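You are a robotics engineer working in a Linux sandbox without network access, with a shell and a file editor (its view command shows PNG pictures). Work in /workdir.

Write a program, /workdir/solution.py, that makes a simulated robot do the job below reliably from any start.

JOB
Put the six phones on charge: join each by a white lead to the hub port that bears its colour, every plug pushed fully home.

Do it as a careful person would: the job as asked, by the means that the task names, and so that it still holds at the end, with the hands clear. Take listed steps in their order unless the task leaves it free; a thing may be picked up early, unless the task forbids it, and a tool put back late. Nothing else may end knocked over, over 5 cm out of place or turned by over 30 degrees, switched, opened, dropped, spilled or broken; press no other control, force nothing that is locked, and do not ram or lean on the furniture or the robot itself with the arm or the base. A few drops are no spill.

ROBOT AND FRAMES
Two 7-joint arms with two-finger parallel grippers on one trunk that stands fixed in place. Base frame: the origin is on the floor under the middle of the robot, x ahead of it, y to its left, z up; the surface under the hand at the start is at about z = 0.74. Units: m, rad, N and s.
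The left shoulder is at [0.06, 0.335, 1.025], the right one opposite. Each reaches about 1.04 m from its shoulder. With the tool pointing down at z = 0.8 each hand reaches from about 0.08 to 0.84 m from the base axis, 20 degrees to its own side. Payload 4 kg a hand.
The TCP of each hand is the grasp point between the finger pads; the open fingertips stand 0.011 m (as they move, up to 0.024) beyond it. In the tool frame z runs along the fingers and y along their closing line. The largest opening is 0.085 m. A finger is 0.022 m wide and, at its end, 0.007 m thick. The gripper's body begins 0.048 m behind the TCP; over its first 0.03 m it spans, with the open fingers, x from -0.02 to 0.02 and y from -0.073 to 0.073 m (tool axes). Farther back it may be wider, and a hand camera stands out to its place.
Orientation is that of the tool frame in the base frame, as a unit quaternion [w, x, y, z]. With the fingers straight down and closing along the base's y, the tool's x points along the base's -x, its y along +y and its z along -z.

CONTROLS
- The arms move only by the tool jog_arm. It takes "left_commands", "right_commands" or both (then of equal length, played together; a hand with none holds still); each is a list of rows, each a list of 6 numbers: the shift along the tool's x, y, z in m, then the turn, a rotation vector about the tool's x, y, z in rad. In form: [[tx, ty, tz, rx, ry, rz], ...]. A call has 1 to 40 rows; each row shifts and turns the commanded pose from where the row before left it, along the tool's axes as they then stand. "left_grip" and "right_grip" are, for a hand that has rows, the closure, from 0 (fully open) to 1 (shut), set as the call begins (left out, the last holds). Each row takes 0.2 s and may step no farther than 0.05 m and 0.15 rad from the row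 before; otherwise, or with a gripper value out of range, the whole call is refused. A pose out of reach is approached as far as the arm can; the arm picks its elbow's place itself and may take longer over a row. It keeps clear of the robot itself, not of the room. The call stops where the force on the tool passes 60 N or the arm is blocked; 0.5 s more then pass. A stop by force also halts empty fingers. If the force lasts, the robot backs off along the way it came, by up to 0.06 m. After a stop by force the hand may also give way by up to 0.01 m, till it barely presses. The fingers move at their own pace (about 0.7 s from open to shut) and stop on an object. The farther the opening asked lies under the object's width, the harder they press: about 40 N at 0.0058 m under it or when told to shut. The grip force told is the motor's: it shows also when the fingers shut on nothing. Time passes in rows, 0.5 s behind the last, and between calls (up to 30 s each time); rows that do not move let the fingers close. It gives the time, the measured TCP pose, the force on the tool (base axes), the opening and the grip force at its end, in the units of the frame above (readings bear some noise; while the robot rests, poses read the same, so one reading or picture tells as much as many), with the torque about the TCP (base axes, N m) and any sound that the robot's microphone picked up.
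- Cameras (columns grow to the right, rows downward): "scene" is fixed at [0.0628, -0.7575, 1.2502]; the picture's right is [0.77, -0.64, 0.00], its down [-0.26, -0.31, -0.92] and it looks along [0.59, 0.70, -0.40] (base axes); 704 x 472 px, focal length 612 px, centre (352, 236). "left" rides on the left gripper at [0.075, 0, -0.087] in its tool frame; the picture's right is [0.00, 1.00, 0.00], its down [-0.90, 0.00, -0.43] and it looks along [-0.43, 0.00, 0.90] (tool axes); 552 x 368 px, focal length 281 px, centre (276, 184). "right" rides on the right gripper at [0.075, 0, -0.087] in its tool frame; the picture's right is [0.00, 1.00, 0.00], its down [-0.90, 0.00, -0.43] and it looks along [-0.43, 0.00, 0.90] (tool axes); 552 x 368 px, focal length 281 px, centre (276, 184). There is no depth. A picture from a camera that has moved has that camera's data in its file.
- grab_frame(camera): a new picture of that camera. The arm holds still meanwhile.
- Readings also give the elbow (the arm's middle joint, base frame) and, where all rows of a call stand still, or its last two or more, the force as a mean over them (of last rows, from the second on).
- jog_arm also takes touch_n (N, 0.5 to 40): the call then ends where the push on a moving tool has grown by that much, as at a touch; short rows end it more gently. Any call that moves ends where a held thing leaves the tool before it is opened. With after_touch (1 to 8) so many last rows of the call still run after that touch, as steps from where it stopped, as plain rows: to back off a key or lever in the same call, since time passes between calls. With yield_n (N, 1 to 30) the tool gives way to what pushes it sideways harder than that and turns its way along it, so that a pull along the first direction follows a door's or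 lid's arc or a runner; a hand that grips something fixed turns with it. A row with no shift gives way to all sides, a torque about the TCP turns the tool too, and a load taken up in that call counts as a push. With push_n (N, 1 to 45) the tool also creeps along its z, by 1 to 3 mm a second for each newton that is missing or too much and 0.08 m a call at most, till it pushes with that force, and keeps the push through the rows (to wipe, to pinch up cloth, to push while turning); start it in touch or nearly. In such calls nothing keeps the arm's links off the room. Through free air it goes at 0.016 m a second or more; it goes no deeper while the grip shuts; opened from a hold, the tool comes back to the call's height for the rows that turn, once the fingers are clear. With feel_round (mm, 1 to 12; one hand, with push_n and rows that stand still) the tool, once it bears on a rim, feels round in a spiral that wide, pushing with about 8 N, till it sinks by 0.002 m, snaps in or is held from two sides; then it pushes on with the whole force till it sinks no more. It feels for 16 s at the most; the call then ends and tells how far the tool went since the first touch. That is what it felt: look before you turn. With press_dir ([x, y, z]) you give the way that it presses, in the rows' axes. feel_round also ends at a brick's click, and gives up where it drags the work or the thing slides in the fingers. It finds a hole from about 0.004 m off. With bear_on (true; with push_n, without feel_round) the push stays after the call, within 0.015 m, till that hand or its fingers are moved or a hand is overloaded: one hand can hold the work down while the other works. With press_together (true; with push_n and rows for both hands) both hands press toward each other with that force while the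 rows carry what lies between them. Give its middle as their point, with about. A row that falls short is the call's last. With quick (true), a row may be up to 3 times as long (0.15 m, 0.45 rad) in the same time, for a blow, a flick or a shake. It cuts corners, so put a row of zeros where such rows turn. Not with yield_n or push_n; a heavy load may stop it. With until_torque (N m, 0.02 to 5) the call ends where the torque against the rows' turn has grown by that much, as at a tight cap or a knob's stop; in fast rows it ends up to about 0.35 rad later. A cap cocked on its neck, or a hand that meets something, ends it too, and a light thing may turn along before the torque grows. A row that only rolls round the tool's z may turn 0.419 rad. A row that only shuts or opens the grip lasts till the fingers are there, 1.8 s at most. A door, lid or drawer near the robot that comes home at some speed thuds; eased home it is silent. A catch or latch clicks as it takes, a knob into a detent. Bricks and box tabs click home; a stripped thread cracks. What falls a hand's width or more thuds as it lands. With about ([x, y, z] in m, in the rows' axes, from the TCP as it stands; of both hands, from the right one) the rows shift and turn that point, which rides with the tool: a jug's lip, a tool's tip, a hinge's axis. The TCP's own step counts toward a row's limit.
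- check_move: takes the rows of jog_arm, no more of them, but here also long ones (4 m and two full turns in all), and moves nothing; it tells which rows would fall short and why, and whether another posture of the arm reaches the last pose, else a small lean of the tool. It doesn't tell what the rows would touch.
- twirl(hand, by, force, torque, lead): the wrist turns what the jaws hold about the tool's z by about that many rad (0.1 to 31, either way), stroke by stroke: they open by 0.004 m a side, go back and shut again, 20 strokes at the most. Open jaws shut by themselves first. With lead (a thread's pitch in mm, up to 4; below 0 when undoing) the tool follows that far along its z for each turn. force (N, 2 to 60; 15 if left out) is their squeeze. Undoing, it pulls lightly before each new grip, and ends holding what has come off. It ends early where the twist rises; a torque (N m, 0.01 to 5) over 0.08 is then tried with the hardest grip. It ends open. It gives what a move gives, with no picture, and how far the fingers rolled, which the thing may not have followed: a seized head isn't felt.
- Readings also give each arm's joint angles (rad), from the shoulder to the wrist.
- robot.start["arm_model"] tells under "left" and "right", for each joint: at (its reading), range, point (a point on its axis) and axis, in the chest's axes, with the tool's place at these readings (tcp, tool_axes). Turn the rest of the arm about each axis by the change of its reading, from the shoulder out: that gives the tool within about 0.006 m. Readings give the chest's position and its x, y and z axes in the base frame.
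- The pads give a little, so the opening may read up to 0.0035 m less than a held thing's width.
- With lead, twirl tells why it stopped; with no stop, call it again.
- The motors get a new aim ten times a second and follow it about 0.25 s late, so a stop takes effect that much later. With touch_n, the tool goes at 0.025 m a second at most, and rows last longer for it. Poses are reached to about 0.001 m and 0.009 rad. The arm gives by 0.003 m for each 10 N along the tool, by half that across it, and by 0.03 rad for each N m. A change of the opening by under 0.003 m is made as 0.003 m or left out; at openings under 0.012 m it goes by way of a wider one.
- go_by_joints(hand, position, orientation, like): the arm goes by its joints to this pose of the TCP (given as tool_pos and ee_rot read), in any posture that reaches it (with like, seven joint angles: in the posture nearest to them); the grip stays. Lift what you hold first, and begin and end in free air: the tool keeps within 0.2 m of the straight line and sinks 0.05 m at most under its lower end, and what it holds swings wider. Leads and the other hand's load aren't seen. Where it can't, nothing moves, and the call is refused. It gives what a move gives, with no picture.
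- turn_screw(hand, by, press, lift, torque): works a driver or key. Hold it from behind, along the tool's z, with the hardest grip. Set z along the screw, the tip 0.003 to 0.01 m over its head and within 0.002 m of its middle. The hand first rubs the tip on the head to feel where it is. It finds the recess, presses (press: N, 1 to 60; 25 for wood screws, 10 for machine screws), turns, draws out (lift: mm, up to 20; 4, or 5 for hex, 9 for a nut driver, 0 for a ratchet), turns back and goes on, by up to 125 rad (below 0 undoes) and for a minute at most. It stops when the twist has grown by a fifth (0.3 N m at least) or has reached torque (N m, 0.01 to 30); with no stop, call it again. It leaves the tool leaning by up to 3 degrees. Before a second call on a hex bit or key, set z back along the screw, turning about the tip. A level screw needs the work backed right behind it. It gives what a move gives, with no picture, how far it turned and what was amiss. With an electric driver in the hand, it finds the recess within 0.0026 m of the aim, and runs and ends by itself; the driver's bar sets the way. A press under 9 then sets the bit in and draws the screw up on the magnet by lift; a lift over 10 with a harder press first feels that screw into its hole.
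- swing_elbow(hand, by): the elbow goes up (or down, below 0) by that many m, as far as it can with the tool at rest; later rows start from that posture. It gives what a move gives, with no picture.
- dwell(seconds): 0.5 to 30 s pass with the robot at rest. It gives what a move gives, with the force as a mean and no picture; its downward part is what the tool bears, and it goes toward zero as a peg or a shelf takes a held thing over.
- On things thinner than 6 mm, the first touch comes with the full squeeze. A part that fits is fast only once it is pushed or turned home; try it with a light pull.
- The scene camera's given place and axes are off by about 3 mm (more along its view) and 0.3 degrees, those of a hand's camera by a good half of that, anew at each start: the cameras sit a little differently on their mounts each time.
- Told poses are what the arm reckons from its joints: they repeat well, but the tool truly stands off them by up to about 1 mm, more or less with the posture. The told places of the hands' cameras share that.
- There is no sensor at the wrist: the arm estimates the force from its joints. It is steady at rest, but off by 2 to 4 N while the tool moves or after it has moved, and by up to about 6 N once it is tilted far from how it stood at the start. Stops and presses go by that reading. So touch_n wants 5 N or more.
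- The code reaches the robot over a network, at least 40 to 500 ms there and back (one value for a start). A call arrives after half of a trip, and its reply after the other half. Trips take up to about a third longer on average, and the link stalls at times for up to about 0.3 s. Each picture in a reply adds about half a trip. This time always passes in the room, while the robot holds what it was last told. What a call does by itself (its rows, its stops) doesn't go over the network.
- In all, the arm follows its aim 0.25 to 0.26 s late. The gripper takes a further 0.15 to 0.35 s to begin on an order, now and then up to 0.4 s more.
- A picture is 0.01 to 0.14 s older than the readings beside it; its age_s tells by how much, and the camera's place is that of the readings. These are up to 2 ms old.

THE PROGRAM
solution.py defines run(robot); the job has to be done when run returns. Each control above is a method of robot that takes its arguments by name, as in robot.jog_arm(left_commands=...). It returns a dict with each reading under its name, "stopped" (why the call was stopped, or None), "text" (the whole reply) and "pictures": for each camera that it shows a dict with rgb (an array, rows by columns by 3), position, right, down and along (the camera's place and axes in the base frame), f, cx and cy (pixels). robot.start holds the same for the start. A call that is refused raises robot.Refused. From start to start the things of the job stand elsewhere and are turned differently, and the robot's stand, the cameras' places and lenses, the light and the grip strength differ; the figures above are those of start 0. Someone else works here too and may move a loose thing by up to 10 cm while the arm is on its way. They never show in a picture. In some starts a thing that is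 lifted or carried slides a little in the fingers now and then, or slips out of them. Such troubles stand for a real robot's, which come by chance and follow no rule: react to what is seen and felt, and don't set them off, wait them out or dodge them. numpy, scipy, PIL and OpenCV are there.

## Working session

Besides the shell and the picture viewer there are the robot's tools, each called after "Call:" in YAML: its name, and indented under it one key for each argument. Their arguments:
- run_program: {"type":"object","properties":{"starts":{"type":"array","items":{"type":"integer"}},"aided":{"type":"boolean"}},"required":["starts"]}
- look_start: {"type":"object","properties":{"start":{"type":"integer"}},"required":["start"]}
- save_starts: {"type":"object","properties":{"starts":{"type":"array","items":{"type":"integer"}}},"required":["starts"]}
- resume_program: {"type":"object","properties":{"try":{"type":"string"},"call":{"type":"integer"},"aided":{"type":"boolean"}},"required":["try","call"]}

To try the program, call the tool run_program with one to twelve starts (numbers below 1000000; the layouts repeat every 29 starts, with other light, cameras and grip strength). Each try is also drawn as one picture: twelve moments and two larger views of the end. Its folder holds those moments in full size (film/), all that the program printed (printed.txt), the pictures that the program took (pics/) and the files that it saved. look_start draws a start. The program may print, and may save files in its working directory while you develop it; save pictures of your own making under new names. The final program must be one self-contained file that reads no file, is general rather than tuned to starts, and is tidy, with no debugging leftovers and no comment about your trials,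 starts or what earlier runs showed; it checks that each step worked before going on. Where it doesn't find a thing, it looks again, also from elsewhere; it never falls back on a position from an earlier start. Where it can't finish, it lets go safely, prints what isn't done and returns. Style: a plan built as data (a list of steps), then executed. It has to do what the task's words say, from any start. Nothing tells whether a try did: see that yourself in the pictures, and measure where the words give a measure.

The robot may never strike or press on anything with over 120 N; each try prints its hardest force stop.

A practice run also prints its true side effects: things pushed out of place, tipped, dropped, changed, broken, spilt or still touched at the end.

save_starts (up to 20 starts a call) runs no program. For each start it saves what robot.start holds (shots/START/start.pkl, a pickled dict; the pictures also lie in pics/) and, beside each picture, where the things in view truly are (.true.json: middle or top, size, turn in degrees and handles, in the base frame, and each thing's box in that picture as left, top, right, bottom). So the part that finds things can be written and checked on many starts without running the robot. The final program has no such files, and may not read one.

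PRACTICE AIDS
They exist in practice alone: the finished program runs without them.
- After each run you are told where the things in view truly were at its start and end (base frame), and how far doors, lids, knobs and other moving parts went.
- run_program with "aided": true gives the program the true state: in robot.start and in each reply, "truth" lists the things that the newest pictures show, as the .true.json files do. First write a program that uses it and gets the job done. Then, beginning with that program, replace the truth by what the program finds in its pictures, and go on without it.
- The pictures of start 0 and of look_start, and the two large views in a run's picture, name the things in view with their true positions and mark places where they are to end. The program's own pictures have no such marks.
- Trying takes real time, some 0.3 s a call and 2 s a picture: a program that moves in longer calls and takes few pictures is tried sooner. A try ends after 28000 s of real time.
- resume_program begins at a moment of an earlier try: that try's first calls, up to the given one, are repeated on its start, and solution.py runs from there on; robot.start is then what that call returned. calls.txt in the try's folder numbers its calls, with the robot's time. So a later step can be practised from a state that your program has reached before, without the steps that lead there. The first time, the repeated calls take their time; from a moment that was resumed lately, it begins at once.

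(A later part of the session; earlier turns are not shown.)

```bash
cd /workdir && cat src/g_job.py; cat src/z_dev.py; cat exp2.py; cat build.py
```

```text
# ---------------------------------------------------------------- the job

LEAN = 35               # of the fingers from the axis of a plug that is held for plugging in
DOWNWARD = underhand(0, 0)
PAD_CORNER = vec(PAD_HALF, 0, FINGER_END)
# A plug held for plugging in, in the tool frame: the pads' lowest corners lie just behind its front face.
HELD = Pose(PAD_CORNER + 4 * MM * turn(Y, LEAN) @ Z, turn(Y, LEAN))
HANG_HEIGHT = 0.06
CARRY_HEIGHT = 0.68
HOVER = 5 * MM
DITHER = ((0, 0), (0, 0), (0.8, 0), (-0.8, 0), (0, 0.7), (0, -0.7), (1.6, 0), (-1.6, 0))


def hang_below(grip):
    """Where a lead's free plug comes to hang when its other plug is held at this pose."""
    out = -grip.rot[:, 2]
    bend = np.arccos(np.clip(-out[2], -1, 1))
    aside = 0.074 * np.sin(bend / 2) + 0.031 * np.sin(bend)
    drop = LEAD_LENGTH + 0.022 - 0.074 * (1 - np.cos(bend / 2)) - 0.031 * (1 - np.cos(bend))
    return grip.pos + aside * unit(out * vec(1, 1, 0) + 1e-9) - drop * Z


def well_held(hand):
    """Whether a hand holds its plug so that it can push it home."""
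    if hand.plug is None:
        return False
    across, _, behind = hand.plug.local(PAD_CORNER)
    return abs(across) < 6 * MM and -9 * MM < behind < -1.2 * MM and norm(HELD.turn_to(hand.plug)) < np.radians(18)


class Job:
    def __init__(self, robot):
        self.rig = Rig(robot)
        self.hub = self.table = None
        self.ports, self.sockets = {}, {}
        self.plugged = set()
        self.tried = []

    def facing(self, hand):
        """The heading in which a hand points across the table at the other one."""
        return bearing(self.hub.rot[:, 0]) - 90 * hand.side

    def before_robot(self, x, y, z):
        """A place over the table, with x counted from the hub and y from the middle of the robot."""
        return self.table.point([x, self.table.local(np.zeros(3))[1] + y, z])

    # ------------------------------------------------------------ looking round

    def measure_cameras(self):
        for hand in self.rig.hands:
            hand.measure_mount()

    def survey(self):
        left, right = self.rig.hands
        right.go(Pose(vec(0.42, -0.36, 1.15), right.pose.rot))
        for eye in ((0.42, 0, 1.27), (0.5, -0.08, 1.22), (0.36, 0.1, 1.22)):
            rough = find_hub(left.look_down(vec(*eye)))
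            if rough is None:
                continue
            views = []
            for x, y in ((0.03, -0.07), (0.03, 0.07), (0.06, 0), (0, 0.02)):
                views.append(left.look_down(rough.point([x, y, 0.42])))
                hub = len(views) > 1 and measure_hub(views, rough)
                sockets = find_sockets(views, hub) if hub else []
                colours = len(sockets) == len(PORT_ROW) and read_colours(views, hub, sockets)
                if colours:
                    self.hub, self.table = hub, hub.shifted(-HUB_HEIGHT * Z)
                    self.ports, self.sockets = colours
                    self.map_obstacles()
                    return
        raise Setback("the hub and the six phones were not found")

    def map_obstacles(self):
        tops = np.array([self.table.local(socket) for socket in self.sockets.values()])
        low, high = tops.min(0), tops.max(0)
        phones = [Block(self.table, (x - 0.007, y - 0.04, 0), (x + 0.007, y + 0.04, z), 0.03) for x, y, z in tops]
        hub = Block(self.table, (-0.04, -0.137, 0), (0.023, 0.137, HUB_HEIGHT), 0.03)
        rack = Block(self.table, (low[0] - 0.025, low[1] - 0.05, 0), (high[0] + 0.035, high[1] + 0.05, 0.07), 0.03)
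        self.not_leads = phones + [hub, Block(self.table, (-0.02, -0.153, 0), (0.005, 0.153, 0.006), 0)]
        self.rig.blocks = [TRUNK, hub, rack, *phones, Block(self.table, (-1, -1, -0.2), (1, 1, 0), 0.02),
                           Block(self.table, (0.45, -1, 0), (1, 1, 2), 0.03)]

    def park(self, hand):
        hand.go_any([Pose(self.before_robot(x, y * hand.side, z), underhand(self.facing(hand), LEAN))
                     for y, z in ((0.3, 0.36), (0.38, 0.38), (0.45, 0.42)) for x in (0, 0.1)])

    # ------------------------------------------------------------ picking a lead up

    def pinch_pose(self, plug, tilt):
        """The tool's pose for taking a lying plug by its narrow sides, fingertips on the table."""
        rot = overhand(plug.heading, tilt)
        corner = vec(*plug.pos[:2], self.table.pos[2]) - (0.011 - tilt * 0.0002) * along(plug.heading)
        return Pose(corner - rot @ vec(-PAD_HALF, 0, FINGER_END), rot)

    def best_tilt(self, hand, plug):
        """How awkward a lying plug is to take, and with what tilt of the fingers it is least so."""
        planner = hand.planner(alone=True, opening=0.03)
        pinches = {tilt: self.pinch_pose(plug, tilt).shifted(2 * MM * Z) for tilt in (0, 15, 30)}
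        return min((planner.effort(pinch, pinch.backed(0.08)) + tilt / 100, tilt) for tilt, pinch in pinches.items())

    def choose_plug(self):
        """Look for a plug on the table; give the hand that is to take it, and the plug."""
        for x, y in ((0.2, 0.26), (0.3, 0.1), (0, 0.15)):
            for hand in self.rig.hands:
                self.park(hand.other)
                hand.open_to(FULL_OPENING)
                view = hand.look_down(self.table.point([x, y * hand.side, 0.41]), 12)
                area = self.table.shifted(self.hub.rot @ vec(x - 0.04, (y - 0.03) * hand.side, 0))
                plugs = [plug for plug in lying_plugs(view, area, 0.22, 0.27, self.not_leads) if plug.kind is hand.kind]
                costs = [0.3 * self.best_tilt(hand, plug)[0] + 3 * plug.crowding - 2 * plug.score
                         + abs(self.table.local(plug.pos)[1])
                         + 2 * sum(norm(plug.pos - place) < 0.015 for place in self.tried) for plug in plugs]
                print('  plugs', hand.name, [(p.pos[:2].round(3), round(p.heading), round(p.score, 2), round(p.crowding, 2), round(c, 2)) for p, c in zip(plugs, costs)])
                if min(costs, default=np.inf) < 3:
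                    return hand, plugs[int(np.argmin(costs))]
        raise Setback("no loose lead was found")

    def pick_up(self):
        hand, plug = self.choose_plug()
        self.tried.append(plug.pos)
        _, tilt = self.best_tilt(hand, plug)
        gape = plug.kind.body[1] + 0.012
        hand.open_to(gape)
        hand.go(self.pinch_pose(plug, tilt).backed(0.08), then=self.pinch_pose(plug, tilt))
        near = Pose(vec(*plug.pos[:2], self.table.pos[2]), np.eye(3))
        seen = [other for other in lying_plugs(hand.look(), near, 0.03, 0.03, self.not_leads)
                if other.kind is plug.kind and abs(wrap(other.heading - plug.heading)) < 25]
        if not seen:
            raise Setback("the plug is not where it was")
        plug = min(seen, key=lambda other: norm(other.pos - plug.pos))
        pinch = self.pinch_pose(plug, tilt)
        hand.jog(pinch.backed(0.03))
        hand.jog(pinch.shifted(5 * MM * Z))
        hand.nudge(-0.012 * Z, step=1.5 * MM, touch_n=7)
        hand.nudge(1.5 * MM * Z)
        lying = Pose(plug.pos + plug.kind.body[2] / 2 * along(plug.heading), underhand(plug.heading, 90))
        if not hand.grip(lying):
            print('   width', hand.opening)
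            hand.release(gape)
        hand.jog(hand.pose.backed(0.08))
        if not hand.plug:
            raise Setback("the fingers missed the plug")

    # ------------------------------------------------------------ taking a hanging plug

    def grip_at(self, taker, place):
        return Pose(place, underhand(self.facing(taker), 0)) * HELD.inverse()

    def lookout(self, taker, place, aside):
        """A pose from which the camera sees a hanging plug against the table."""
        heading = self.facing(taker) + aside * taker.side
        rot = underhand(heading, 25)
        return Pose(place + 0.17 * (Z - along(heading)) - rot @ CAMERA, rot)

    def station_for(self, taker):
        """A free place in front of the hub where this hand can take a hanging plug."""
        planner = taker.planner(alone=True, opening=0.04)

        def effort(place):
            grip = self.grip_at(taker, place)
            aside = min(planner.effort(self.lookout(taker, place, angle)) + (angle < 0) for angle in (35, -35))
            return planner.effort(grip, self.lookout(taker, place, 0)) + aside + 3 * abs(place[1])

        return min((self.before_robot(-0.1, y, HANG_HEIGHT) for y in np.arange(-0.16, 0.17, 0.04)), key=effort)

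    def holding_pose(self, holder, rot, station):
        grip = Pose(np.zeros(3), rot) * holder.plug
        return Pose(station - hang_below(grip), rot)

    def hand_over(self):
        """Let the lead hang from the hand that holds it, and take its free plug with the other."""
        holder = next(hand for hand in self.rig.hands if hand.plug)
        station = self.station_for(holder.other)
        rot = underhand(self.facing(holder), 5) if well_held(holder) else overhand(self.facing(holder), 70)
        hold = self.holding_pose(holder, rot, station)
        if norm(holder.pose.pos - hold.pos) > 0.08:
            self.park(holder.other)
            height = hold.pos[2] + CARRY_HEIGHT - LEAD_LENGTH - HANG_HEIGHT
            rots = [rot] if well_held(holder) else []
            rots += [overhand(-holder.side * heading, lean) for lean in (70, 85, 50) for heading in (45, 20, 0)]
            holder.go_any([Pose(vec(holder.pose.pos[0] - back, holder.pose.pos[1], height), rot)
                           for back in (0, 0.06) for rot in rots], stray=0.06)
            holder.go(Pose(vec(*hold.pos[:2], height), hold.rot), stray=0.08)
        holder.go(hold, stray=0.03)
        self.take(holder.other, station)

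    def sight_hanging(self, taker, station):
        planner = taker.planner()
        aside = min((35, -35), key=lambda angle: planner.effort(self.lookout(taker, station, angle)) + (angle < 0))
        views = []
        for angle in (aside, 0):
            taker.go(self.lookout(taker, station, angle), stray=0.05, then=self.grip_at(taker, station))
            self.rig.wait(1 if views else 4)
            views.append(taker.look())
        plug = hanging_plug(views, station, taker.kind)
        if plug is None:
            raise Setback("the hanging plug was not seen")
        return plug

    def take(self, taker, station):
        taker.open_to(0.04)
        plug = self.sight_hanging(taker, station)
        for distance in (0.04, 0):
            grip = plug * HELD.inverse()
            if distance:
                taker.go(grip.backed(distance), stray=0.03, then=grip)
            else:
                taker.jog(grip, step=0.01)
            plug, share = follow_plug(taker.look(), taker.kind, plug, [3] * 6)
            self.report('near', plug, taker.kind, share)
            if share < 0.35:
                taker.jog(taker.pose.backed(0.05))
                raise Setback("the hanging plug was lost from sight")
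        if not taker.grip(plug):
            print('   width', taker.opening)
            taker.release(0.04)
            taker.jog(taker.pose.backed(0.06))
            raise Setback("the fingers missed the hanging plug")
        self.check_grip(taker)

    def check_grip(self, hand):
        """Measure how a hand holds its plug; give the picture."""
        view = hand.look()
        plug, share = follow_plug(view, hand.kind, hand.pose * hand.plug, (2, 0.5, 2, 0.5, 3, 0.5))
        self.report('held', plug, hand.kind, share)
        hand.plug = hand.pose.inverse() * plug
        print('   grip', (hand.plug.local(PAD_CORNER) * 1e3).round(1), np.degrees(HELD.turn_to(hand.plug)).round(1))
        return view

    def grip_anew(self):
        """Let the plug that is not well held hang from the other hand, and take it again."""
        first = max(self.rig.hands, key=lambda hand: norm(HELD.turn_to(hand.plug)) + (not well_held(hand)))
        second = first.other
        station = self.station_for(first)
        front = self.grip_at(first, station).backed(0.07)
        if first.pose.pos[2] > second.pose.pos[2] + 0.3:
            first.go(Pose(second.pose.pos + vec(0, 0.22 * first.side, 0.2), front.rot), stray=0.08,
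                     tether=(second.pose.pos, 0.42))
        self.rig.go_together({second: (self.holding_pose(second, underhand(self.facing(second), 5), station), None),
                              first: (front, front.backed(-0.07))})
        first.release(0.05)
        first.jog(first.pose.backed(0.03))
        self.take(first, station)

    # ------------------------------------------------------------ plugging in

    def tool_for(self, hand, hole):
        """The tool's pose with the held plug's tip just at the mouth of a hole."""
        return Pose(hole + hand.kind.tip[2] * Z, self.hub.rot @ DOWNWARD) * hand.plug.inverse()

    def aim(self, hand, hole):
        """Feel the height of a socket's rim beside it, then look at it and at the tip from just above."""
        beside = self.hub.rot @ vec(0, -0.021 if hand.kind is LARGE else -0.017, 0)
        hand.jog(self.tool_for(hand, hole).shifted(beside + HOVER * Z), step=0.01)
        hand.nudge(-0.011 * Z, step=MM, touch_n=6)
        touching = hand.pose
        print('   touch', ((touching.pos - self.tool_for(hand, hole).pos - beside) * 1e3).round(1), hand.force)
        hand.nudge((HOVER + 2 * MM) * Z, step=3 * MM)
        hand.jog(Pose(vec(*self.tool_for(hand, hole).pos[:2], touching.pos[2] + HOVER), touching.rot), step=0.01)
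        view = self.check_grip(hand)
        rim = (touching * hand.plug).point([0, 0, hand.kind.tip[2]])[2]
        return spot_hole(view, Pose(vec(*hole[:2], rim), self.hub.rot), hand.kind, 0.006)

    def push_home(self, hand, mouth):
        """Push the held plug down from this pose; tell whether it went home, else take it out again."""
        hand.jog(mouth.shifted(2 * MM * Z), step=2 * MM)
        start, rest, heard, pushed = hand.pose.pos, hand.force[2], len(self.rig.sounds), 0
        while pushed < 0.06:
            hand.nudge(-4 * MM * Z, step=2 * MM)
            pushed += 4 * MM
            depth, force = mouth.pos[2] - hand.pose.pos[2], hand.force[2] - rest
            print('    push', ((hand.pose.pos - mouth.pos) * 1e3).round(1), hand.force, round(force, 1))
            snapped = any("snap" in sound for sound in self.rig.sounds[heard:])
            if force > 50 or (snapped and force > 20) or (force > 14 and depth < 1.1 * MM):
                break
        hand.nudge((hand.pose.pos[2] - start[2] + pushed - 1.5 * MM) * Z, step=4 * MM)
        print('    eased', ((hand.pose.pos - mouth.pos) * 1e3).round(1), hand.force)
        if not snapped:
            hand.nudge((depth + HOVER + 2 * MM) * Z, step=2 * MM)
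        return snapped

    def plug_in(self, hand, hole, tether):
        views = []
        for shift in (vec(0.02, 0, 0.085), vec(0, 0, 0.025)):
            mouth = self.tool_for(hand, hole)
            hand.go(mouth.shifted(self.hub.rot @ shift), stray=0.04, tether=tether, then=mouth)
            views.append(self.check_grip(hand))
        seen = locate_hole(views, Pose(hole, self.hub.rot), hand.kind, 0.006)
        print('   hole', None if seen is None else ((seen - hole) * 1e3).round(1))
        hole = hole if seen is None else seen
        for dither in DITHER:
            seen = self.aim(hand, hole)
            print('   aim', None if seen is None else ((seen - hole) * 1e3).round(1))
            hole = hole if seen is None else seen
            if self.push_home(hand, self.tool_for(hand, hole + self.hub.rot @ vec(*dither, 0) * MM)):
                break
        else:
            raise Setback("the plug did not go in")
        hand.look()
        hand.release(hand.kind.body[1] + 0.012)
        hand.jog(hand.pose.backed(0.07))
        hand.look()

    def plug_phone(self, colour):
        left, right = self.rig.hands
        socket = self.sockets[colour]
        beside = self.hub.local(socket)[1] + 0.22
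        wait = left.ranked([Pose(self.hub.point([x, beside, 0.2]), self.hub.rot @ underhand(heading, LEAN))
                            for x in (0.04, 0.1) for heading in (-60, -90)], alone=True)[0]
        mouth = self.tool_for(right, socket)
        self.rig.go_together({left: (wait, None), right: (mouth.shifted(vec(0.02, 0, 0.1)), mouth)})
        self.plug_in(right, socket, (left.pose.pos, LEAD_SPAN))
        self.plugged.add((colour, SMALL))

    def plug_hub(self, colour):
        left, right = self.rig.hands
        self.park(right)
        mouth, tether = self.tool_for(left, self.ports[colour]), (self.sockets[colour], 0.36)
        left.go(mouth.shifted(vec(0.02, 0, 0.1)), stray=0.06, tether=tether, then=mouth)
        self.plug_in(left, self.ports[colour], tether)
        self.plugged.add((colour, LARGE))
        left.go_any([left.pose.shifted(vec(0, y, z)) for y in (0, 0.06) for z in (0.16, 0.1)], stray=0.04)




# ---- development shim
import pickle as _pk, time as _tm, traceback as _tb
class _Rec:
    def __init__(s, r):
        s._r = r; s.start = r.start; s.Refused = r.Refused; s.log = [('start', {}, r.start)]; s.f = open('log.pkl', 'wb'); _pk.dump(s.log[0], s.f)
        s.truth = r.start.get('truth')
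    def __getattr__(s, name):
        def f(**k):
            try: rep = getattr(s._r, name)(**k)
            except s._r.Refused as e:
                _pk.dump((name, k, str(e)), s.f); s.f.flush(); raise
            _pk.dump((name, k, dict(rep)), s.f); s.f.flush()
            if rep.get('truth') is not None: s.truth = rep['truth']
            return rep
        return f
_run = run
def run(robot):
    np.set_printoptions(precision=4, suppress=True, linewidth=170)
    try: _run(_Rec(robot))
    except Exception: _tb.print_exc(file=__import__('sys').stdout)
def _restore(robot, run, call):
    f = open(f'/workdir/runs/{run}/log.pkl', 'rb'); st = {}
    for i in range(call + 1):
        r = _pk.load(f)[2]
        if not isinstance(r, str): st.update(r)
    st.update(robot.start); robot.start = st
def _true(self, kind, near, r=.1):
    T=[x for x in (self.rig.robot.truth or []) if x['name'].startswith(kind.name) and x['centre'][2]>.76 and norm(np.array(x['centre'])-near)<r]
    return min(T,key=lambda x:norm(np.array(x['centre'])-near)) if T else None
def _report(self, what, plug, kind, share):
    c=plug.point([0,0,-.011]);x=_true(self,kind,c)
    if x: print('   ',what,round(share,2),'err',((c-x['centre'])*1e3).round(1),'yaw',round(wrap(bearing(plug.rot[:,1])-x['yaw'],180)),'tilt',round(np.degrees(np.arccos(-plug.rot[2,2]))),x.get('tilt'))
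    else: print('   ',what,round(share,2))
Job.report=_report
_sight=Job.sight_hanging
def _sh(self,taker,station):
    try: p=_sight(self,taker,station)
    except NoWay: raise
    except Setback: p=None
    x=_true(self,taker.kind,station)
    if x: print('   hang off',((np.array(x['centre'])-.011*Z-station)*1e3).round(),'yaw',round(wrap(x['yaw']+90-self.facing(taker),180)),'tilt',x.get('tilt'),taker.name,self.rig.reading['t'])
    if p: self.report('far',p,taker.kind,0)
    if x and (p is None or norm(p.point([0,0,-.011])-x['centre'])>.005):
        print('   USING TRUTH');f=self.facing(taker)
        p=Pose(np.array(x['centre'])-.011*Z,underhand(f+wrap(x['yaw']+90-f,180),0))
    if p is None: raise Setback('no plug')
    return p
Job.sight_hanging=_sh
def run(robot):
    j=Job(robot);L,R=j.rig.hands
    j.measure_cameras();j.survey()
    for colour in ('purple','red','orange'):
        for k in range(10):
            try:
                if (colour,SMALL) in j.plugged:
                    if not L.plug: return
                    j.plug_hub(colour);break
                elif not (L.plug or R.plug): j.pick_up()
                elif not (L.plug and R.plug): j.hand_over()
                elif not (well_held(L) and well_held(R)): j.grip_anew()
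                else: j.plug_phone(colour)
            except Setback as e: print('SETBACK',e,j.rig.reading['t'])
        else: return
        print('DONE',colour,j.rig.reading['t'])
import sys,glob
# build.py [final | exp.py]
parts=[f for f in sorted(glob.glob('src/[a-y]_*.py'))]
a=sys.argv[1] if len(sys.argv)>1 else ''
s=''.join(open(f).read() for f in parts)
if a.endswith('.py'): s+=open(a).read()
if a!='final': s+=open('src/z_dev.py').read()
open('solution.py','w').write(s.rstrip()+'\n')
compile(s,'solution.py','exec'); print(len(s.split('\n')),'lines')
```

```bash
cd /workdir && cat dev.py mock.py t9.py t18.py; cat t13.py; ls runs
```

```text
import glob,pickle,time,sys,json
exec(''.join(open(f).read() for f in sorted(glob.glob('/workdir/src/[a-y]_*.py'))))
np.set_printoptions(precision=4,suppress=True,linewidth=170)
def load(run):
    out=[];f=open(run+'/log.pkl','rb')
    while True:
        try: out.append(pickle.load(f))
        except EOFError: return out
def toolpose(d,h):
    q=d[h+'_ee_rot'];return Pose(np.array(d[h+'_tool_pos']),Rotation.from_quat([*q[1:],q[0]]).as_matrix())
def views(run):
    "all pictures of a run: (call number, hand, View, readings, truth)"
    L=load(run);st=dict(L[0][2]);out=[];mount={}
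    for i,(n,k,r) in enumerate(L):
        if isinstance(r,str): continue
        st.update(r)
        if n=='grab_frame' and k['camera']!='scene':
            h=k['camera'];T=toolpose(st,h);shot=r['pictures'][h]
            if mount.get(h) is None and st[h+'_width']>.084: mount[h]=find_mount(shot,T)
            m=mount.get(h)
            out.append((i,h,View(shot,T.point(CAMERA if m is None else m)),dict(st),r.get('truth')))
    return out
def mont(ims,cols,f='v/m1.png',scale=1,names=None):
    ims=[cv2.resize(np.clip(i if i.ndim==3 else np.dstack([i]*3),0,255).astype(np.uint8),None,fx=scale,fy=scale,interpolation=cv2.INTER_CUBIC if scale>=1 else cv2.INTER_AREA)[...,::-1].copy() for i in ims]
    h=max(i.shape[0] for i in ims);w=max(i.shape[1] for i in ims)
    W=np.zeros((h*((len(ims)+cols-1)//cols),w*min(cols,len(ims)),3),np.uint8)
    for k,i in enumerate(ims):
        if names: cv2.putText(i,str(names[k]),(3,13),0,0.45,(0,255,255),1)
        W[k//cols*h:k//cols*h+i.shape[0],k%cols*w:k%cols*w+i.shape[1]]=i
    cv2.imwrite(f,W)
def shots(run):
    "pictures of a resumed run: (call, hand, rgb, readings, truth)"
    L=load(run);st=dict(L[0][2]);out=[]
    for i,(n,k,r) in enumerate(L):
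        if isinstance(r,str): continue
        st.update(r)
        if n=='grab_frame': out.append((i,k['camera'],r['pictures'][k['camera']]['rgb'],dict(st),r.get('truth')))
    return out
def draw(view,kind,pose,half=45,scale=3,tip=True):
    c=view.project(pose.point([0,0,-.011])).round().astype(int)
    M=np.float32([[scale,0,-(c[0]-half)*scale],[0,scale,-(c[1]-half)*scale]])
    im=cv2.warpAffine(np.clip(view.rgb,0,255).astype(np.uint8),M,(2*half*scale,)*2,flags=cv2.INTER_CUBIC)
    a,b,n,_=plug_outline(kind,pose.local(view.eye));P=(a+b)/2
    t,w,l=kind.tip
    for p in view.project(pose.point(P))@M[:,:2].T+M[:,2]: cv2.circle(im,tuple((p*16).astype(int)),16,(255,0,0),-1,cv2.LINE_AA,4)
    for p in view.project(pose.point([[t/2,w/2,l],[t/2,-w/2,l]]))@M[:,:2].T+M[:,2]: cv2.circle(im,tuple((p*16).astype(int)),16,(0,255,0),-1,cv2.LINE_AA,4)
    return im
def angles(p):
    "yaw of the wide axis, pitch, roll"
    d=p.rot.T@-Z
    return np.round([bearing(-p.rot[:,0]),np.degrees(np.arcsin(d[0])),np.degrees(np.arcsin(d[1]))],1)
"""kinematic mock: no contact, no pictures"""
from dev import *
import dev,builtins
class Mock:
    class Refused(Exception): pass
    def __init__(s,start,verbose=False):
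        d=pickle.load(open(f'/workdir/shots/{start}/start.pkl','rb'));s.start={k:v for k,v in d.items() if k!='pictures'};s.st=dict(s.start);s.v=verbose
        s.arm={h:Arm(d['arm_model'][h],np.array(d['chest position'])) for h in('left','right')};s.t=0;s.n=0;s.minmargin=9
    def set(s,h,q):
        p,R=s.arm[h].chain(q[None])[:2];x,y,z,w=Rotation.from_matrix(R[0]).as_quat()
        s.st.update({h+'_joint angles':q.tolist(),h+'_tool_pos':p[0].tolist(),h+'_ee_rot':[w,x,y,z],'t':round(s.t,1),'stopped':None,'text':''});return dict(s.st)
    def go_by_joints(s,hand,position,orientation,like):
        q=np.array(like);dq=np.abs(q-s.st[hand+'_joint angles']);s.t+=.9+dq.max()/.35;s.n+=1
        if s.v:
            f=sys._getframe(3)
            while f.f_code.co_name in('go','look_down','go_together','go_any','_travel'): f=f.f_back
            print(f'{f.f_code.co_name:10s}',hand[0],np.round(position,2),q.round(2),'dq',dq.max().round(2),'J',dq.argmax()+1)
        return s.set(hand,q)
    def jog_arm(s,**k):
        h='left' if 'left_commands' in k else 'right';q=np.array(s.st[h+'_joint angles']);P=toolpose(s.st,h);A=s.arm[h]
        for r in k[h+'_commands']:
            P=P*Pose(np.array(r[:3]),Rotation.from_rotvec(r[3:]).as_matrix());s.t+=.2
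            for _ in range(8):
                m,J=A._miss(q[None],P);q=np.clip(q+J[0].T@np.linalg.solve(J[0]@J[0].T+1e-5*np.eye(6),m[0]),A.low,A.high)
            if norm(m[0])>1e-3: raise Setback(f'jog fell short {h} {P.pos} {q}')
        s.t+=.7
        if h+'_grip' in k: s.st[h+'_width']=max(.085*(1-k[h+'_grip']),.016 if h=='left' else .012);s.t+=.6
        return s.set(h,q)
    def dwell(s,seconds): s.t+=seconds;return s.set('left',np.array(s.st['left_joint angles']))
    def grab_frame(s,camera): s.t+=.4;return {'pictures':{camera:dict(rgb=np.zeros((4,4,3),np.uint8),right=X,down=Y,along=Z,f=1,cx=1,cy=1)}}
STAND={0:(.522,-.05),1:(.422,-.05),2:(.472,0),3:(.422,.05),4:(.372,-.05),5:(.372,0),7:(.522,-.15),12:(.372,-.15),18:(.422,-.1),27:(.522,-.1),28:(.372,-.1),21:(.422,0),13:(.522,0)}
SOCK=dict(red=(.078,.088,.1147),yellow=(.078,0,.1147),blue=(.078,-.088,.1147),purple=(.14,.088,.1367),orange=(.14,0,.1367),green=(.14,-.088,.1367))
def stub_site(start):
    H=Pose(vec(*STAND[start],.781),np.eye(3))
    dev.find_hub=lambda v:H;dev.measure_hub=lambda v,r:H;dev.find_mount=lambda s,t:CAMERA
    dev.find_sockets=lambda v,h:[H.point(p) for p in SOCK.values()]
    dev.read_colours=lambda v,h,s:({c:H.point([0,y,0]) for c,y in zip('blue green yellow orange red purple'.split(),PORT_ROW)},{c:H.point(p) for c,p in SOCK.items()})
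    dev.locate_hole=lambda v,near,k,r:near.pos
    return H
def true_plugs(start):
    out=[]
    for s in range(start,90,29):
        for f in glob.glob(f'/workdir/shots/{s}/pics/*.true.json'):
            d=json.load(open(f));d=d if isinstance(d,list) else d.get('things',d)
            for x in d:
                if 'plug' in x['name'] and all(norm(np.array(x['centre'])-p.pos)>.005 for p in out):
                    out.append(Sighting(LARGE if x['name'][0]=='l' else SMALL,np.array(x['centre']),x['yaw']+90,.9,0))
    return out
from mock import *
import traceback
def one(start,verbose,colours):
    H=stub_site(start);r=Mock(start,verbose);j=Job(r);L,R=j.rig.hands
    P=true_plugs(start)
    dev.lying_plugs=lambda v,a,hx,hy,hid:[p for p in P if (np.abs(a.local(p.pos)[:2])<(hx,hy)).all()]
    dev.hanging_plug=lambda v,near,k:Pose(near,underhand(j.facing(L if k is LARGE else R),0))
    dev.follow_plug=lambda v,k,last,f:(last,1)
    dev.spot_hole=lambda v,near,k,r:near.pos
    Job.report=lambda *a:None;Job.push_home=lambda s,h,m:(h.jog(m.shifted(-.007*Z)),True)[1]
    dev.print=lambda *a,**k:None
    j.measure_cameras();j.survey()
    for n,colour in enumerate(colours):
        if not P: P.append(Sighting((LARGE,SMALL)[n%2],H.point([.1,.3*(1,-1)[n%2],-.037]),0,.9,0))
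        j.pick_up();t=j.tried[-1];o=[p for p in P if norm(p.pos-t)<.001][0]
        m=min([p for p in P if p.kind is not o.kind],key=lambda p:norm(p.pos-t),default=None)
        P[:]=[x for x in P if x is not o and x is not m];j.tried=[]
        j.hand_over();j.grip_anew();j.plug_phone(colour);j.plug_hub(colour)
    return r.t,r.n
for s in ([int(a) for a in sys.argv[1:]] or STAND):
    t=time.time()
    try: print(s,STAND[s],one(s,len(sys.argv)>1,'purple red orange yellow green blue'.split()),round(time.time()-t))
    except Setback as e: print(s,STAND[s],e,[f'{f.name}:{f.lineno}' for f in traceback.extract_tb(e.__traceback__)][1:-1])
from mock import *
import traceback
def from_log(run,upto=None,verbose=True):
    L=load('runs/'+run);st=dict(L[0][2])
    for n,k,r in L[:upto]:
        if not isinstance(r,str): st.update(r)
    s=int(run.split('start')[1])%29
    r=Mock(s,verbose);r.start={k:v for k,v in st.items() if k!='pictures'};r.st=dict(r.start);j=Job(r)
    V=[v[2] for v in views('runs/'+run) if v[1]=='left'][1:4];rough=find_hub(V[0]);hub=measure_hub(V[1:],rough)
    j.ports,j.sockets=read_colours(V[1:],hub,find_sockets(V[1:],hub));j.hub,j.table=hub,hub.shifted(-HUB_HEIGHT*Z);j.map_obstacles()
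    return j
if __name__=='__main__':
    j=from_log('016_start2');L,R=j.rig.hands
    for h in (L,R): h.plug=HELD;print(h.pose.pos,h.joints,h.planner().clearance(h.joints[None]).round(3))
    socket=j.sockets['purple'];mouth=j.tool_for(R,socket);print(mouth.pos,norm(L.pose.pos-R.pose.pos))
    V=views('runs/016_start0');G=[v for v in V if v[0] in (275,278)]
    for v in G: print([(round(s,2),v[2].project(p).round()) for s,p in hanging_spots(v[2],vec(.423,.041,.8),SMALL)],v[2].project(vec(.417,.045,.811)))
from dev import *
import dev
def takes(run):
    "groups of the 4 pictures of a take + the held one"
    V=views('runs/'+run);out=[]
    for k in range(len(V)-4):
        G=V[k:k+5];h=G[0][1];kind=LARGE if h=='left' else SMALL
        if all(g[1]==h for g in G) and all(abs(g[3][h+'_width']-.04)<.004 for g in G[:4]) and abs(G[4][3][h+'_width']-kind.body[1])<.002:
            tool=toolpose(G[3][3],h);T=[min([x for x in g[4] if x['name'].startswith(kind.name)],key=lambda x:norm(np.array(x['centre'])-tool.pos)) for g in G]
            out.append((kind,G,T))
    return out
if __name__=='__main__':
  D=[t for r in ('016_start0','016_start1','016_start2') for t in takes(r)]
  dev.print=lambda *a,**k:None
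  P=[]
  for kind,G,T in D:
    c=np.array(T[1]['centre']);h=G[0][1];f=90 if h=='right' else -90
    best=max((fit_plug([g[2] for g in G[:4]],kind,[hanging_pose(kind,c,f+wrap(T[1]['yaw']+90-f,180),p,r)]*4,[2,2,2,20,20,20],.6) for p in (0,-10,-18) for r in (0,-7,7)),key=lambda f:f[1])
    P.append(best[0]);print(kind.name,[t['centre'] for t in T[::3]],((best[0].point([0,0,-.011])-T[3]['centre'])*1e3).round(1),angles(best[0]),T[3]['tilt'],round(best[1],2))
  pickle.dump([(k.name,[g[2] for g in G],T,p) for (k,G,T),p in zip(D,P)],open('/tmp/cal.pkl','wb')) if 0 else None
  for K in (SMALL,LARGE):
    E=[(G,T,p) for (k,G,T),p in zip(D,P) if k is K]
    # residual by edge class, along the outward normal, in mm
    for it in range(1):
        acc={}
        for G,T,p in E:
          for g in G[2:4]:
            v=g[2];q,sh=fit_plug([v],K,[p.shifted(np.array(T[3]['centre'])-p.point([0,0,-.011]))],[.3,.3,.3,.3,.3,.3],.6)
            q=p.shifted(np.array(T[3]['centre'])-p.point([0,0,-.011]));q=slide_outline(v,K,q,8)[0][1]
            a,b,n,w=plug_outline(K,q.local(v.eye));px,nn,st=seek_edges(v,q.point(a),q.point(b),q.point(a-2*MM*n),2.5,.6*w)
            m=(a+b)/2;res=((v.project(q.point(m))-px)*nn).sum(1)*((q.pos-v.eye)@v.axes[2])/v.lens[0,0]*1e3
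            c={}
            for mm,aa,bb,ww,r,s,no in zip(m,a,b,w,res,st,n):
                long=abs((bb-aa)[2])>1e-6;part='tip' if mm[2]>.001 else 'sleeve' if mm[2]<-K.body[2]-.002 else 'body'
                key=(part,('L' if mm[1]>0 else 'R') if long else 'front' if mm[2]>-.005 else 'rear')+(('crease',) if part=='body' and not ww else ())
                if s>5: c.setdefault(key,[]).append(r)
            c={k:np.median(x) for k,x in c.items()}
            for name,k1,k2,s in (('body width',('body','L'),('body','R'),1),('tip width',('tip','L'),('tip','R'),1),('sleeve',('sleeve','L'),('sleeve','R'),1),('length',('body','front'),('body','rear'),1),('to crease',('body','front'),('body','rear','crease'),1),('tip length',('tip','front'),('body','front'),-1)):
                if k1 in c and k2 in c: acc.setdefault(name,[]).append(c[k1]+s*c[k2])
        print(K.name);[print('  ',k,np.round(x,2),np.median(x).round(2)) for k,x in acc.items()]
003_start0
004_start0
005_start0
006_start0
007_start0
008_start1
008_start2
008_start3
008_start4
009_start0
009_start1
009_start10
009_start12
009_start2
009_start3
009_start4
009_start5
009_start6
009_start7
009_start8
009_start9
010_start1
010_start17
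011_start0
011_start1
012_start1
013_start1
014_start1
015_start0
016_start0
016_start1
016_start2
017_start0
018_start0
```

View /workdir/start0/pics/000_scene.png

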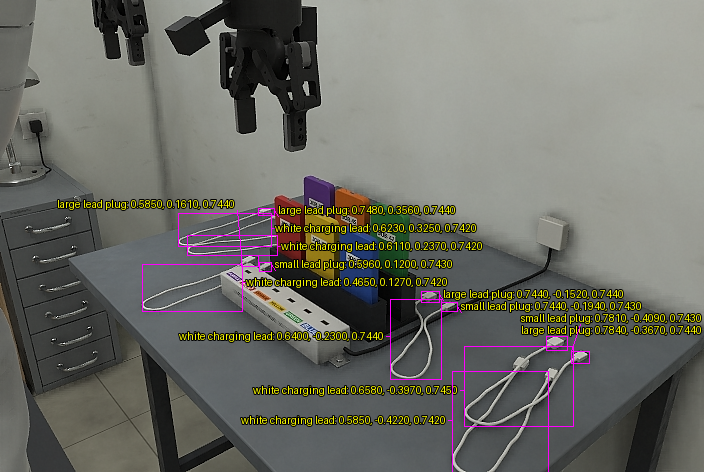

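```bash
cd /workdir && cat exp3.py; cat runs/018_start0/printed.txt | cut -c1-150 | head -70; grep -A22 "hole" runs/016_start0/printed.txt | cut -c1-130 | head -75
```

```text
def run(robot):
    _restore(robot,'016_start0',88)
    j=Job(robot);L,R=j.rig.hands
    R.mount=vec(*MOUNT);j.hub=Pose(vec(.522,-.05,.781),np.eye(3))
    rot=HELD.rot@turn(Y,-1.4);R.plug=Pose(PAD_CORNER-rot@vec(5.4,0,-6.5)*MM,rot)
    tipof=lambda:(R.pose*R.plug).point([0,0,SMALL.tip[2]])
    hole=vec(.662,.039,.918)
    R.jog(j.tool_for(R,hole).shifted(.012*Z))
    R.jog(j.tool_for(R,hole).shifted(vec(0,-.017,.005)),step=.01);R.nudge(-.011*Z,step=MM,touch_n=6)
    hole[2]=tipof()[2];R.look();print('rim',tipof())
    R.nudge(.005*Z)
    for dx,dy in [(x,0) for x in np.arange(-3,3.1,.4)]+[(0,y) for y in np.arange(-2,2.1,.4)]:
        R.jog(j.tool_for(R,hole).shifted(.005*Z),step=.01)
        h=spot_hole(R.look(),Pose(hole,np.eye(3)),SMALL,.006)
        if h is not None: hole=h
        R.jog(j.tool_for(R,hole).shifted(vec(dx,dy,1.5)*MM),step=.002)
        R.nudge(-.007*Z,step=MM,touch_n=6);out=[(tipof()-hole)*1e3]
        f=[R.force[2]]
        for k in range(2):
            R.nudge(-.004*Z,step=.002);out.append((tipof()-hole)*1e3);f.append(R.force[2])
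        R.nudge(.011*Z,step=.003)
        print(f'{dx:4.1f} {dy:4.1f}',(hole[:2]*1e3).round(1),*[o.round(1) for o in out],np.round(f))
MOUNT=[0.07577147450897403, 0.0007242402568754967, -0.08594987575191487]
rim [0.6628 0.0226 0.918 ]
-3.0  0.0 [661.9  39.5] [-2.9  0.3 -0.2] [-2.3  0.3 -0.1] [-1.5  0.3  0.2] [-1.  3.  6.]
-2.6  0.0 [662.2  39.7] [-2.2 -0.2 -0. ] [-1.  -0.3 -0. ] [-1.4 -0.4 -0. ] [0. 3. 7.]
-2.2  0.0 [663.2  39.8] [-1.9  0.4 -0.1] [-2.   0.3 -0.1] [-1.4  0.3 -0.1] [-0.  5.  9.]
-1.8  0.0 [663.2  39.8] [-1.2 -1.  -1.1] [-1.  -1.  -1.2] [-0.3 -0.9 -1.4] [-0.  4.  6.]
-1.4  0.0 [667.9  44. ] [-2.6 -0.7  2.7] [-2.5 -0.7  2.7] [-2.4 -0.7  2.6] [-0.  4.  8.]
-1.0  0.0 [667.9  44. ] [-0.9 -0.2  0. ] [ 0.1 -0.1 -0. ] [ 0.4 -0.1 -0.1] [0. 4. 8.]
-0.6  0.0 [667.9  44. ] [-0.8 -0.1 -0. ] [-0.  -0.1 -0. ] [ 0.7  0.  -0.1] [-1.  3.  7.]
-0.2  0.0 [667.9  44. ] [0.4 0.5 0.3] [0.8 0.6 0.3] [ 2.   0.5 -0.1] [0. 4. 7.]
 0.2  0.0 [667.9  44. ] [ 0.5  0.1 -0.1] [ 2.   0.1 -0.1] [ 2.7  0.2 -0.1] [ 4.  8. 12.]
 0.6  0.0 [667.9  44. ] [ 0.7  0.  -0.1] [ 1.3 -0.1 -0. ] [2.  0.2 0.1] [-0.  2.  7.]
 1.0  0.0 [667.6  49. ] [1.4 0.3 0. ] [ 2.6  0.2 -0. ] [ 3.6  0.3 -0.2] [ 3.  8. 12.]
 1.4  0.0 [667.6  49. ] [ 1.4 -0.3 -6.3] [ 2.3 -0.2 -6.6] [ 2.9 -0.1 -6.5] [-1.  4.  6.]
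 1.8  0.0 [667.5  47.9] [ 2.2  0.4 -6. ] [ 2.8  0.6 -6.4] [ 4.   0.5 -6.4] [-0.  2.  5.]
 2.2  0.0 [667.5  47.9] [ 2.2 -0.6 -6.1] [ 3.4 -0.6 -6.6] [ 3.8 -0.5 -6.6] [-0.  3.  7.]
 2.6  0.0 [667.5  47.9] [ 2.3  0.3 -4.6] [ 2.7  0.4 -6.5] [ 3.1  0.5 -6.4] [0. 3. 7.]
 3.0  0.0 [667.3  52.1] [ 3.4  0.5 -3.6] [ 3.8  0.6 -6.3] [ 4.   0.6 -6.3] [-1.  2.  6.]
 0.0 -2.0 [663.4  56. ] [ 0.1 -1.7 -0.2] [ 0.2 -1.2 -0.1] [ 1.3 -1.5  0.1] [-0.  3.  7.]
 0.0 -1.6 [667.   55.4] [ 0.9 -1.7  0. ] [ 1.3 -2.1 -0.1] [ 2.2 -2.  -0.1] [-1.  4.  8.]
 0.0 -1.2 [667.8  57.4] [ 1.  -1.2 -0.1] [ 1.2 -1.2 -0. ] [ 1.5 -1.1 -0.1] [0. 3. 7.]
 0.0 -0.8 [663.6  59.1] [ 0.2 -0.4 -0.2] [ 0.8 -0.3 -0. ] [1.6 0.1 0. ] [ 4.  8. 11.]
 0.0 -0.4 [664.3  60.1] [ 1.  -0.1 -0.2] [ 1.4 -0.  -0.1] [1.9 0.1 0.2] [1. 5. 8.]
 0.0 -0.0 [664.3  59.8] [ 0.9 -0.  -0.1] [ 1.1 -0.  -0. ] [ 1.9  0.  -0. ] [ 5.  8. 11.]
 0.0  0.4 [664.3  59.8] [ 0.1  0.  -0.1] [ 1.4  0.2 -0.3] [ 2.1  0.1 -0.2] [-0.  4.  7.]
 0.0  0.8 [668.4  60.2] [ 0.4  0.7 -5.1] [ 0.2  0.9 -6.4] [ 1.2  0.7 -6.4] [2. 5. 9.]
 0.0  1.2 [668.6  57.8] [ 0.7  2.1 -0.3] [ 1.4  1.9 -0.3] [ 1.6  1.9 -0.2] [-0.  4.  7.]
 0.0  1.6 [663.5  59.5] [ 0.2  2.7 -0.1] [ 0.5  2.2 -0.1] [ 0.6  2.7 -0. ] [1. 4. 8.]
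 0.0  2.0 [667.9  58.6] [0.9 2.3 0. ] [1.4 2.7 0. ] [ 2.2  2.7 -0.2] [0. 4. 8.]
   hole [-2.9 -1.1  3.1]
   touch [ 0.5 -0.   1.8] [ 1.2  0.6 -0.3]
    held 0.74 err [-5.4  0.5  2.8] yaw 1 tilt 1 7
   grip [ 0.6  0.  -4.5] [ 0.7 -8.8  0.1]
   aim [-1.9  0.9  1.8]
    push [-0.7 -0.3 -0.3] [ 1.  -0.9  1.7] 3.1
    push [ 0.4 -0.3 -0.6] [-0.6 -0.4  5.8] 7.2
    push [ 1.2 -0.4 -0.7] [-0.6 -2.1  9.9] 11.3
    push [ 1.4 -0.4 -0.8] [-2.6 -3.4 14.2] 15.6
    eased [ 0.1 -0.  -0.8] [0.5 0.2 1.9]
   touch [-0. -0. -0.] [2.4 0.  0. ]
    held 0.73 err [-5.2  0.1  2.6] yaw 0 tilt 1 7
   grip [ 0.8  0.  -4.3] [ 0.7 -9.3  0.1]
   aim [ 0.7 -0.1  0.2]
    push [ 0.6 -0.3 -0. ] [1.4 0.2 4.2] 3.3
    push [ 0.6 -0.3 -0.5] [0.8 0.1 7.1] 6.2
    push [ 0.4 -0.3 -0.8] [ 1.3 -0.3 10.4] 9.5
    push [ 1.8 -0.3 -0.7] [ 1.  -2.2 13.7] 12.8
    push [ 2.2 -0.4 -0.8] [-0.1 -2.8 17.5] 16.6
    eased [ 0.5 -0.3 -0.9] [ 2.4 -0.6  1. ]
   touch [ 0.5  0.6 -0. ] [ 0.9 -0.1 -1.2]
    held 0.71 err [-4.7 -0.2  3.1] yaw 0 tilt 2 10
   grip [ 0.7  0.1 -4.5] [ 0.6 -6.9  0. ]
--
   hole [-1.7 -1.1  2.1]
   touch [0.4 0.2 1.9] [ 0.9  2.1 -0.2]
    held 0.72 err [-3.3  1.1  0.6] yaw 1 tilt 2 10
   grip [ 2.  -0.2 -5.8] [ 0.5 -6.7 -0.1]
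   aim [-1.5 -0.2  1.3]
    push [ 1.1 -0.2 -0.1] [0.2 1.4 2.6] 4.1
    push [ 1.1 -0.  -1.2] [ 0.2 -0.1  5.6] 7.1
    push [ 1.8 -0.1 -2.2] [ 0.8 -0.2  7.2] 8.7
    push [ 1.9 -0.  -3. ] [ 0.4 -1.1  9.8] 11.3
    push [ 2.3  0.3 -4.9] [-0.7 -1.9 13.6] 15.1
   heard snap jog_arm 312.5
    push [ 2.3  0.4 -6.1] [-1.9 -3.2 16.7] 18.2
    push [ 2.5  0.5 -6.2] [-3.  -4.  20.9] 22.4
    eased [ 1.5  0.4 -6.2] [1.1 0.4 1.8]
    held 0.71 err [ 5.3 -0.7 -3. ] yaw 1 tilt 1 0
   grip [ 5.9  0.  -7.1] [-0.6  1.5 -0.2]
    held 0.69 err [ 3.4 -0.5 -1.7] yaw 1 tilt 1 1
   grip [ 3.2  0.3 -6. ] [-0.2  1.3 -0.3]
   hole [-1.4 -1.   3.5]
   touch [-0.6  0.2 -2.2] [ 0.1 -0.5  1. ]
    held 0.66 err [ 4.3 -0.6 -1.3] yaw 1 tilt 8 1
   grip [ 3.6  0.3 -5.8] [-0.2  9.8 -0.3]
   aim [ 3.7 -0.1 -2.4]
    push [ 0.8 -0.2 -0.1] [-0.1  0.2  4.6] 3.9
    push [ 0.6 -0.3 -0.1] [-2.3  1.8 12.1] 11.4
    push [ 0.4 -0.4 -0.2] [-4.1  3.2 19.3] 18.6
    eased [ 0.9 -0.3 -0.1] [0.6 0.1 3.1]
   touch [ 0.3 -0.2  0.2] [0.3 0.  1.5]
    held 0.66 err [-1.4 -0.2  0.6] yaw 1 tilt 8 10
   grip [-1.1  0.1 -3.4] [-0.1  1.8 -0.1]
   aim [-5.3  0.   2.7]
    push [ 0.7 -0.2 -1. ] [1.7 1.  4.4] 3.0
    push [ 0.5 -0.1 -2.2] [-1.   1.5 10. ] 8.6
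    push [ 0.6 -0.1 -3.8] [-2.1  2.4 13.3] 11.9
    push [ 0.4 -0.  -5.8] [-3.   3.2 16.5] 15.1
   heard snap jog_arm 367.2
    push [ 0.7 -0.2 -9. ] [-3.5  3.1 18.8] 17.4
    push [ 0.7 -0.3 -9. ] [-5.8  4.8 27. ] 25.6
    eased [ 0.9 -0.2 -9. ] [-0.4  1.2  7.5]
DONE purple 375.5
  plugs left [(array([0.584, 0.16 ]), 15, 0.94, 0.0, np.float64(-1.16)), (array([0.748, 0.359]), 6, 0.93, 0.0, np.float64(-1.28))]
--
   hole [-0.7  0.1 -0.6]
   touch [0.4 0.4 3. ] [ 1.8  2.  -1.9]
    held 0.67 err [-5.9  0.5  2.7] yaw 0 tilt 0 13
   grip [ 0.5 -0.1 -6.6] [-0.2 -6.8 -0.2]
   aim [-3.   0.5  2.4]
    push [-0.2  0.2 -0.2] [1.4 0.1 1.9] 3.7
    push [ 0.9  0.4 -0.4] [ 0.9 -0.6  5.7] 7.5
    push [ 2.1  0.3 -0.6] [ 0.6 -0.5 10.7] 12.5
    push [ 2.3  0.2 -0.6] [ 0.6 -1.5 14.8] 16.6
```

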